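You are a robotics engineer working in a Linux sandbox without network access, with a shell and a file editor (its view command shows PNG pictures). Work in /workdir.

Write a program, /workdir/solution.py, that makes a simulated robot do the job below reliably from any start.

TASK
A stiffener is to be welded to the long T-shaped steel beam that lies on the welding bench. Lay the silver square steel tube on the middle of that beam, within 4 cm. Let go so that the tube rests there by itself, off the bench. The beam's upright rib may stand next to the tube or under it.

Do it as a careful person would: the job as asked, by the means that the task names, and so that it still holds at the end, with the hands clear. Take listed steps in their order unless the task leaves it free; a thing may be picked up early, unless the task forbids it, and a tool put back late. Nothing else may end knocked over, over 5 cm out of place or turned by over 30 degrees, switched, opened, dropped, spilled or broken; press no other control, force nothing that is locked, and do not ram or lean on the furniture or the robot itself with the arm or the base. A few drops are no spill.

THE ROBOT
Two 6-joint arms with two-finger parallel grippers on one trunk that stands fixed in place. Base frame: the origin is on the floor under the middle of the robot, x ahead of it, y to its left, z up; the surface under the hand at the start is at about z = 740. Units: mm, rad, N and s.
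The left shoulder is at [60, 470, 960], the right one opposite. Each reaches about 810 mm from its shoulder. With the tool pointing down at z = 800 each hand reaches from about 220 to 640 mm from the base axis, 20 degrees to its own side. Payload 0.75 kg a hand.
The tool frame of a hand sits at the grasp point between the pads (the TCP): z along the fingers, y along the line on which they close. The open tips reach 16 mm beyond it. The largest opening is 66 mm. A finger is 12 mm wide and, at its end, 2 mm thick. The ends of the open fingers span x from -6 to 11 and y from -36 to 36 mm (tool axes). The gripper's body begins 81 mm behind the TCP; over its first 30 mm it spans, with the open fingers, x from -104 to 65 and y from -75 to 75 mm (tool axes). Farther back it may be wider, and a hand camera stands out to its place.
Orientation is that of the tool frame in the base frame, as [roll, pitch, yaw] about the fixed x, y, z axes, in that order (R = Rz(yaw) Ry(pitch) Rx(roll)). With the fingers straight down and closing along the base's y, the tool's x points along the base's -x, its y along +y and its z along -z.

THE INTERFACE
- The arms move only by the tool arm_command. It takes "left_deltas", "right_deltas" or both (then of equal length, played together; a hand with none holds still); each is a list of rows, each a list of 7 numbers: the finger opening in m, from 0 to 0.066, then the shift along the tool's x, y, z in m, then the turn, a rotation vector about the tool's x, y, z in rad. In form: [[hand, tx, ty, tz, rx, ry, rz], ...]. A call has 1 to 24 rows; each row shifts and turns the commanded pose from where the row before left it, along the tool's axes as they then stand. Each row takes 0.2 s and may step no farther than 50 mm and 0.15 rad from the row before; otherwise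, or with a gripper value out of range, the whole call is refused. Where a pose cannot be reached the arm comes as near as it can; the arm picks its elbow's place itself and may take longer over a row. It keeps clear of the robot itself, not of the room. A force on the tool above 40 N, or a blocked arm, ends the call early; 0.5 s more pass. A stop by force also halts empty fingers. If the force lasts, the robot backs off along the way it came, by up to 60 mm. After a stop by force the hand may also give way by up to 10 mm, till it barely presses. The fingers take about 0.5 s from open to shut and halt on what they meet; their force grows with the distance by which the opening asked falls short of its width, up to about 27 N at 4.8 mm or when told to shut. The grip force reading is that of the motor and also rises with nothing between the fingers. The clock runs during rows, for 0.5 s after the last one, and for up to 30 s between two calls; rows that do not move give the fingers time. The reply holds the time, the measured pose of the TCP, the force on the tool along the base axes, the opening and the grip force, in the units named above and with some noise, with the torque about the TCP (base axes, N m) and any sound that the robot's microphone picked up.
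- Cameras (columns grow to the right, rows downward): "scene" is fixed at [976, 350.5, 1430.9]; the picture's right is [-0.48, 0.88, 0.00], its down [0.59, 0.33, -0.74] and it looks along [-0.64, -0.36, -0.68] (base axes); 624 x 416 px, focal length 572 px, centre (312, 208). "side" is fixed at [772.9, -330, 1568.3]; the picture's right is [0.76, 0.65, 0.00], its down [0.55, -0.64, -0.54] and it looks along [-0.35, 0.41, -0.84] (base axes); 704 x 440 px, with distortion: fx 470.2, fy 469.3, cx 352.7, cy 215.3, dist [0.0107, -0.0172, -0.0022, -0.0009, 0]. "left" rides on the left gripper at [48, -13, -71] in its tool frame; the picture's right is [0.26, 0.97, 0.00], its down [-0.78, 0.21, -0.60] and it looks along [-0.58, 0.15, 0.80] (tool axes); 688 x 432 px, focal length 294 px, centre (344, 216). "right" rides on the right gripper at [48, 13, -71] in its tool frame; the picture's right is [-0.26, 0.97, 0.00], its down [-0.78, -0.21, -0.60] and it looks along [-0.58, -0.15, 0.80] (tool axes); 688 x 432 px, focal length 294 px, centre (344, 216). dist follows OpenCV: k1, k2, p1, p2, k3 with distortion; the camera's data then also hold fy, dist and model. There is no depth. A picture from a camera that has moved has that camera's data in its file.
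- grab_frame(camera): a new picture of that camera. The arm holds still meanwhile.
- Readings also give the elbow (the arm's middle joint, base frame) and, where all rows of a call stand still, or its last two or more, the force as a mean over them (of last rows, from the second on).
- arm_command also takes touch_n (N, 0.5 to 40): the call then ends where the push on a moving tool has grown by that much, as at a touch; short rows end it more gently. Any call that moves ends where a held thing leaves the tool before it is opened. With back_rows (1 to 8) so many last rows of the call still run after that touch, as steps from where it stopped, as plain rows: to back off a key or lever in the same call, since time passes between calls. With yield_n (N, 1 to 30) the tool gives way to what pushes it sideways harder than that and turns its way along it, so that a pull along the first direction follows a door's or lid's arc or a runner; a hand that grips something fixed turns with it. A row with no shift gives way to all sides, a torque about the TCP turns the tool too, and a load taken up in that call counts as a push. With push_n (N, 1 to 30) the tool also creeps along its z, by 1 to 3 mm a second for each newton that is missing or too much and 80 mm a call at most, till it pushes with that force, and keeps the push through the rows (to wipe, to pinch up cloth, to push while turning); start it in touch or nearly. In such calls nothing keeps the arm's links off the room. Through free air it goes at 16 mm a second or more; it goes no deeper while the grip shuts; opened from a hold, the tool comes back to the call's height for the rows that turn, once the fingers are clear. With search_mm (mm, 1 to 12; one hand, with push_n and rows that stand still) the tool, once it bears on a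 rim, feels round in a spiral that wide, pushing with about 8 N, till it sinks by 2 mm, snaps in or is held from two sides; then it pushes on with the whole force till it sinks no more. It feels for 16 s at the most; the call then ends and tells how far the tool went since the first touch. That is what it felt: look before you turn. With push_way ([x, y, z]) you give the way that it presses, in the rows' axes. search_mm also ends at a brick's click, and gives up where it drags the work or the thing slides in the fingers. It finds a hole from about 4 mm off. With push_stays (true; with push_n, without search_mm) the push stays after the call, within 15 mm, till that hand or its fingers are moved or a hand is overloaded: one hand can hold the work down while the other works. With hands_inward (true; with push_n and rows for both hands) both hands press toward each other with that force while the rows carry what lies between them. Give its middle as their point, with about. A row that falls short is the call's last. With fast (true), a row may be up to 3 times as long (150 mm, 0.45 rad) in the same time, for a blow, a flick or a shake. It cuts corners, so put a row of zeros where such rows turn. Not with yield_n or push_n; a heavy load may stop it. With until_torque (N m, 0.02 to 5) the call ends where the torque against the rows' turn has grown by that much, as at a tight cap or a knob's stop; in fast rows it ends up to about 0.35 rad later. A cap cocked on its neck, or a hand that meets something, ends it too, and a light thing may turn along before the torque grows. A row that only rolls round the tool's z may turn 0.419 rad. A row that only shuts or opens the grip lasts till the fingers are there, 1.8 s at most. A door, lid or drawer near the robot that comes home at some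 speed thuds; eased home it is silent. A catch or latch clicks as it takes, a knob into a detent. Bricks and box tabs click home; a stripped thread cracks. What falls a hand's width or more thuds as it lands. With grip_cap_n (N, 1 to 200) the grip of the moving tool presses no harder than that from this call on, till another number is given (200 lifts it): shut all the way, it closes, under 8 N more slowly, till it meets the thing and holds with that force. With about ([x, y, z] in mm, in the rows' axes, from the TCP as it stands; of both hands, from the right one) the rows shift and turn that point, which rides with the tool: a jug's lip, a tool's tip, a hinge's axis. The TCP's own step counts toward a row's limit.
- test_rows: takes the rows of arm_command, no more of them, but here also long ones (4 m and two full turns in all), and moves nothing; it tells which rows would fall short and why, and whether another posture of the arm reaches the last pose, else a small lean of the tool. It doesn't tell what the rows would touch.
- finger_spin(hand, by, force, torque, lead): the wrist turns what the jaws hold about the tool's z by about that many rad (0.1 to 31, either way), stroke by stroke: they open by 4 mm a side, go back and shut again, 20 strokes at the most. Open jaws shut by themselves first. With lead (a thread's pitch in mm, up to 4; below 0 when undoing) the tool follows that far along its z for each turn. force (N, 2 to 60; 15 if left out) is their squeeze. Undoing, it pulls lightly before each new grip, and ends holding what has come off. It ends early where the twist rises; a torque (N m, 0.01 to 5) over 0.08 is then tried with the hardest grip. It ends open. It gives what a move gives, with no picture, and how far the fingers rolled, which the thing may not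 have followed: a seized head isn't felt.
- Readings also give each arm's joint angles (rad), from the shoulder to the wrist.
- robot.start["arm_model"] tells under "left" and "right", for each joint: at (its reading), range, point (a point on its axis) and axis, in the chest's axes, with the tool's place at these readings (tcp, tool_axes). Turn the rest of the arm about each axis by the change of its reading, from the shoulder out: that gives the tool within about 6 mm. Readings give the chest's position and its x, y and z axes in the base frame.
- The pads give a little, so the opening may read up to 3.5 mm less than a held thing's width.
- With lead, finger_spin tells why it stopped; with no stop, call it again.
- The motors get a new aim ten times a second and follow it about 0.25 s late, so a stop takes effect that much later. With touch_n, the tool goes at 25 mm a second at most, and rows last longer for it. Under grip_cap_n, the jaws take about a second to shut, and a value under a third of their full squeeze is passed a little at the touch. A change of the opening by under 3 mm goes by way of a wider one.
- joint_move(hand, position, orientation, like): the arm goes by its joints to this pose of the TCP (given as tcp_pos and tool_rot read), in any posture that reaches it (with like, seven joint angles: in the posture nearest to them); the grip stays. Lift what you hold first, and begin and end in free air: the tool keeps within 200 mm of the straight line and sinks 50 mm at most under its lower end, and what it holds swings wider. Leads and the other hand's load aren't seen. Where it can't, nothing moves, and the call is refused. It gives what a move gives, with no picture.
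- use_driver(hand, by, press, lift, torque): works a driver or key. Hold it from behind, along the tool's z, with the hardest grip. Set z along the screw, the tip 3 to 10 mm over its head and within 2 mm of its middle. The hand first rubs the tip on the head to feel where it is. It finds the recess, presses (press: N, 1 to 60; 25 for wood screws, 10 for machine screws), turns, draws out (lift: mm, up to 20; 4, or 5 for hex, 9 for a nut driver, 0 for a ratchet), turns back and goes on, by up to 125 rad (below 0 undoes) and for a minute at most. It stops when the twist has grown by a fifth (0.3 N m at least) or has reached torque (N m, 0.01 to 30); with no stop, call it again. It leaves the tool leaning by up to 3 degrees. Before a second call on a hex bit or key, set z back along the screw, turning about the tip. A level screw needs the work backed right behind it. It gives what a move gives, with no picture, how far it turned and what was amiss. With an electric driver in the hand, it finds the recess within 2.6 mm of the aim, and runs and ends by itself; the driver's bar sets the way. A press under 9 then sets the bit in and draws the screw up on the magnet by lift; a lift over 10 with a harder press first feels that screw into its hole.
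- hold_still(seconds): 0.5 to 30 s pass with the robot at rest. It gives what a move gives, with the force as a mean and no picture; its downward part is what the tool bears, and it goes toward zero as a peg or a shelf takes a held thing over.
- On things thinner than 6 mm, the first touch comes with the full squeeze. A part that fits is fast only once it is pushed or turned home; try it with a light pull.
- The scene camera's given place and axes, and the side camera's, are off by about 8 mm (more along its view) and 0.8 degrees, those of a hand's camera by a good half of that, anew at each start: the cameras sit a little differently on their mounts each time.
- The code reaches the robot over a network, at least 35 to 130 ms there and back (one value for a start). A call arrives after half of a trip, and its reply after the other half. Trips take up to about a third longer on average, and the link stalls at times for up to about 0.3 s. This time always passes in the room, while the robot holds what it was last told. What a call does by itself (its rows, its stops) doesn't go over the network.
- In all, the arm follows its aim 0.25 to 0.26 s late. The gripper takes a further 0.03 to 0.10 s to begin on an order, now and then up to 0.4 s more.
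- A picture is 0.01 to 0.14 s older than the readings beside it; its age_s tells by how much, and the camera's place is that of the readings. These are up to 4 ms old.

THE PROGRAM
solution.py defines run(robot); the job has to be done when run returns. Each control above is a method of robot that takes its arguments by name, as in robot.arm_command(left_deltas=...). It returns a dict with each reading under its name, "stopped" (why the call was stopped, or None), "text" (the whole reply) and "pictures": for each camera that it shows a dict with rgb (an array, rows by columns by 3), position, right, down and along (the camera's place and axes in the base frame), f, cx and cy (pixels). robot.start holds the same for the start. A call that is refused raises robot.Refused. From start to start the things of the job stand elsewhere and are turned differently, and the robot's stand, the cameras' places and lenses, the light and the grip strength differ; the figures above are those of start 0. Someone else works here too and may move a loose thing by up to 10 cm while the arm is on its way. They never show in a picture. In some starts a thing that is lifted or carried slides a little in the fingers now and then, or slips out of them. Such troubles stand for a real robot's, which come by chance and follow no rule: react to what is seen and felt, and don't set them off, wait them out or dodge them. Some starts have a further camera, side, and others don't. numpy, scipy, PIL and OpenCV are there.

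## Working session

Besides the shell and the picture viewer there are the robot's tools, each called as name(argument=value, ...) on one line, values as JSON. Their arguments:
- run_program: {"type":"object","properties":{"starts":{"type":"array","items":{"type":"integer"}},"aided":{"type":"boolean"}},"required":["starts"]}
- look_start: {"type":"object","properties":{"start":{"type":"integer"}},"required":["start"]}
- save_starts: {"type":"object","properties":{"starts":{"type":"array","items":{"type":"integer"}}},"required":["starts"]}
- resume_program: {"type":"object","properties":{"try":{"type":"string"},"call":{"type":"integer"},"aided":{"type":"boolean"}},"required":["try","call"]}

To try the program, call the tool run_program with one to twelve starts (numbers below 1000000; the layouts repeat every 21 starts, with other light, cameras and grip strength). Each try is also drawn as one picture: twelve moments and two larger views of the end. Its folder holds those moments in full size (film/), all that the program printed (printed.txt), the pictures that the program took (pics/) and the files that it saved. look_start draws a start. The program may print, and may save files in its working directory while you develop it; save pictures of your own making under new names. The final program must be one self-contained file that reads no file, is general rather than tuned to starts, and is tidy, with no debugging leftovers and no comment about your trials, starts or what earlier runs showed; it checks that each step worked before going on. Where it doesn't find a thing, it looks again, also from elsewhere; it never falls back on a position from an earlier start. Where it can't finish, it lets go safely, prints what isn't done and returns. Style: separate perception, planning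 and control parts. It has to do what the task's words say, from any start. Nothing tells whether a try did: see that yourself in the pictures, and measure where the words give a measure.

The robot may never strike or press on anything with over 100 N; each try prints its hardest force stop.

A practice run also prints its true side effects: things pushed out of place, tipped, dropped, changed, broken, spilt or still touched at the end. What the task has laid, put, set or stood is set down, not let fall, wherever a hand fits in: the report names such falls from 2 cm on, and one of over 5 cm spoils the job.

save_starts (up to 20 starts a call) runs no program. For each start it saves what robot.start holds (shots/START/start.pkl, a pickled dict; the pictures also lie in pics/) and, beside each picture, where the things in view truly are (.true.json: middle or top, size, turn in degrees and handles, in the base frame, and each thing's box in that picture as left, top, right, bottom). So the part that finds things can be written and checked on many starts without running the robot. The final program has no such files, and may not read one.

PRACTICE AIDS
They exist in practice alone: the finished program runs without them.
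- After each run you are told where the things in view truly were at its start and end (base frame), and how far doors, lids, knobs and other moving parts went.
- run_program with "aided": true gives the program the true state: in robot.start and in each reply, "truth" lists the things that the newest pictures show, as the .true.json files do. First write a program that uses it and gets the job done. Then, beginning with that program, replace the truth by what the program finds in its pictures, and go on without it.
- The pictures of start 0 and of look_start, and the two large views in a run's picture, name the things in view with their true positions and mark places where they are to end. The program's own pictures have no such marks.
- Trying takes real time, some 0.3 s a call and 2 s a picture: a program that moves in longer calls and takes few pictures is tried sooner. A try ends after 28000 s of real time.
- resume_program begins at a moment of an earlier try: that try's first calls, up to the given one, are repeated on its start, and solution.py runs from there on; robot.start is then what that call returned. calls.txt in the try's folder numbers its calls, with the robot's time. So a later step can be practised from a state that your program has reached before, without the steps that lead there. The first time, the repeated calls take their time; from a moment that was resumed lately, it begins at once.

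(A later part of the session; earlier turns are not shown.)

View /workdir/runs/023_start3015/film.png

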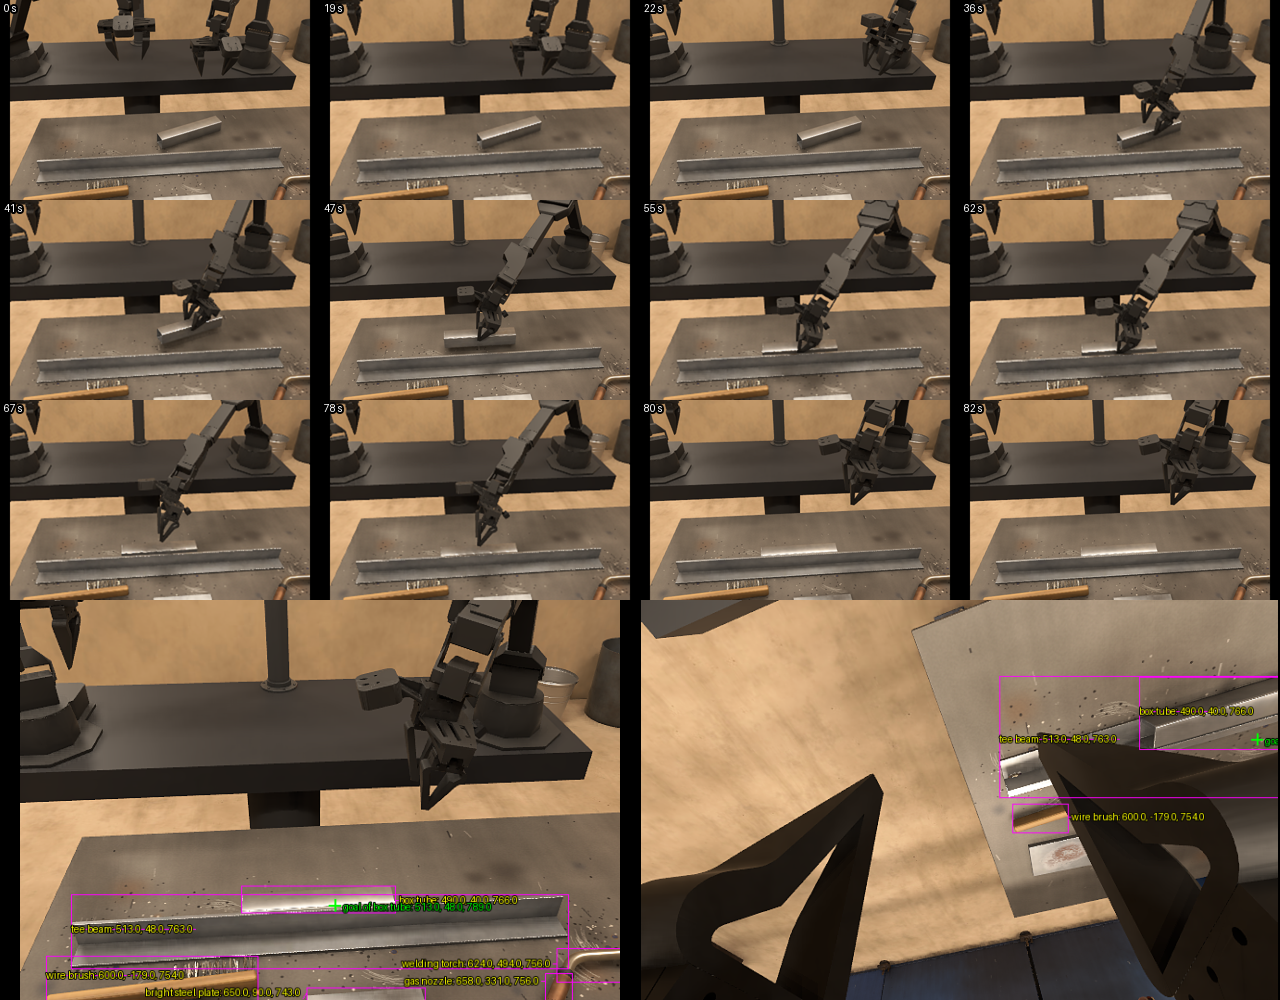

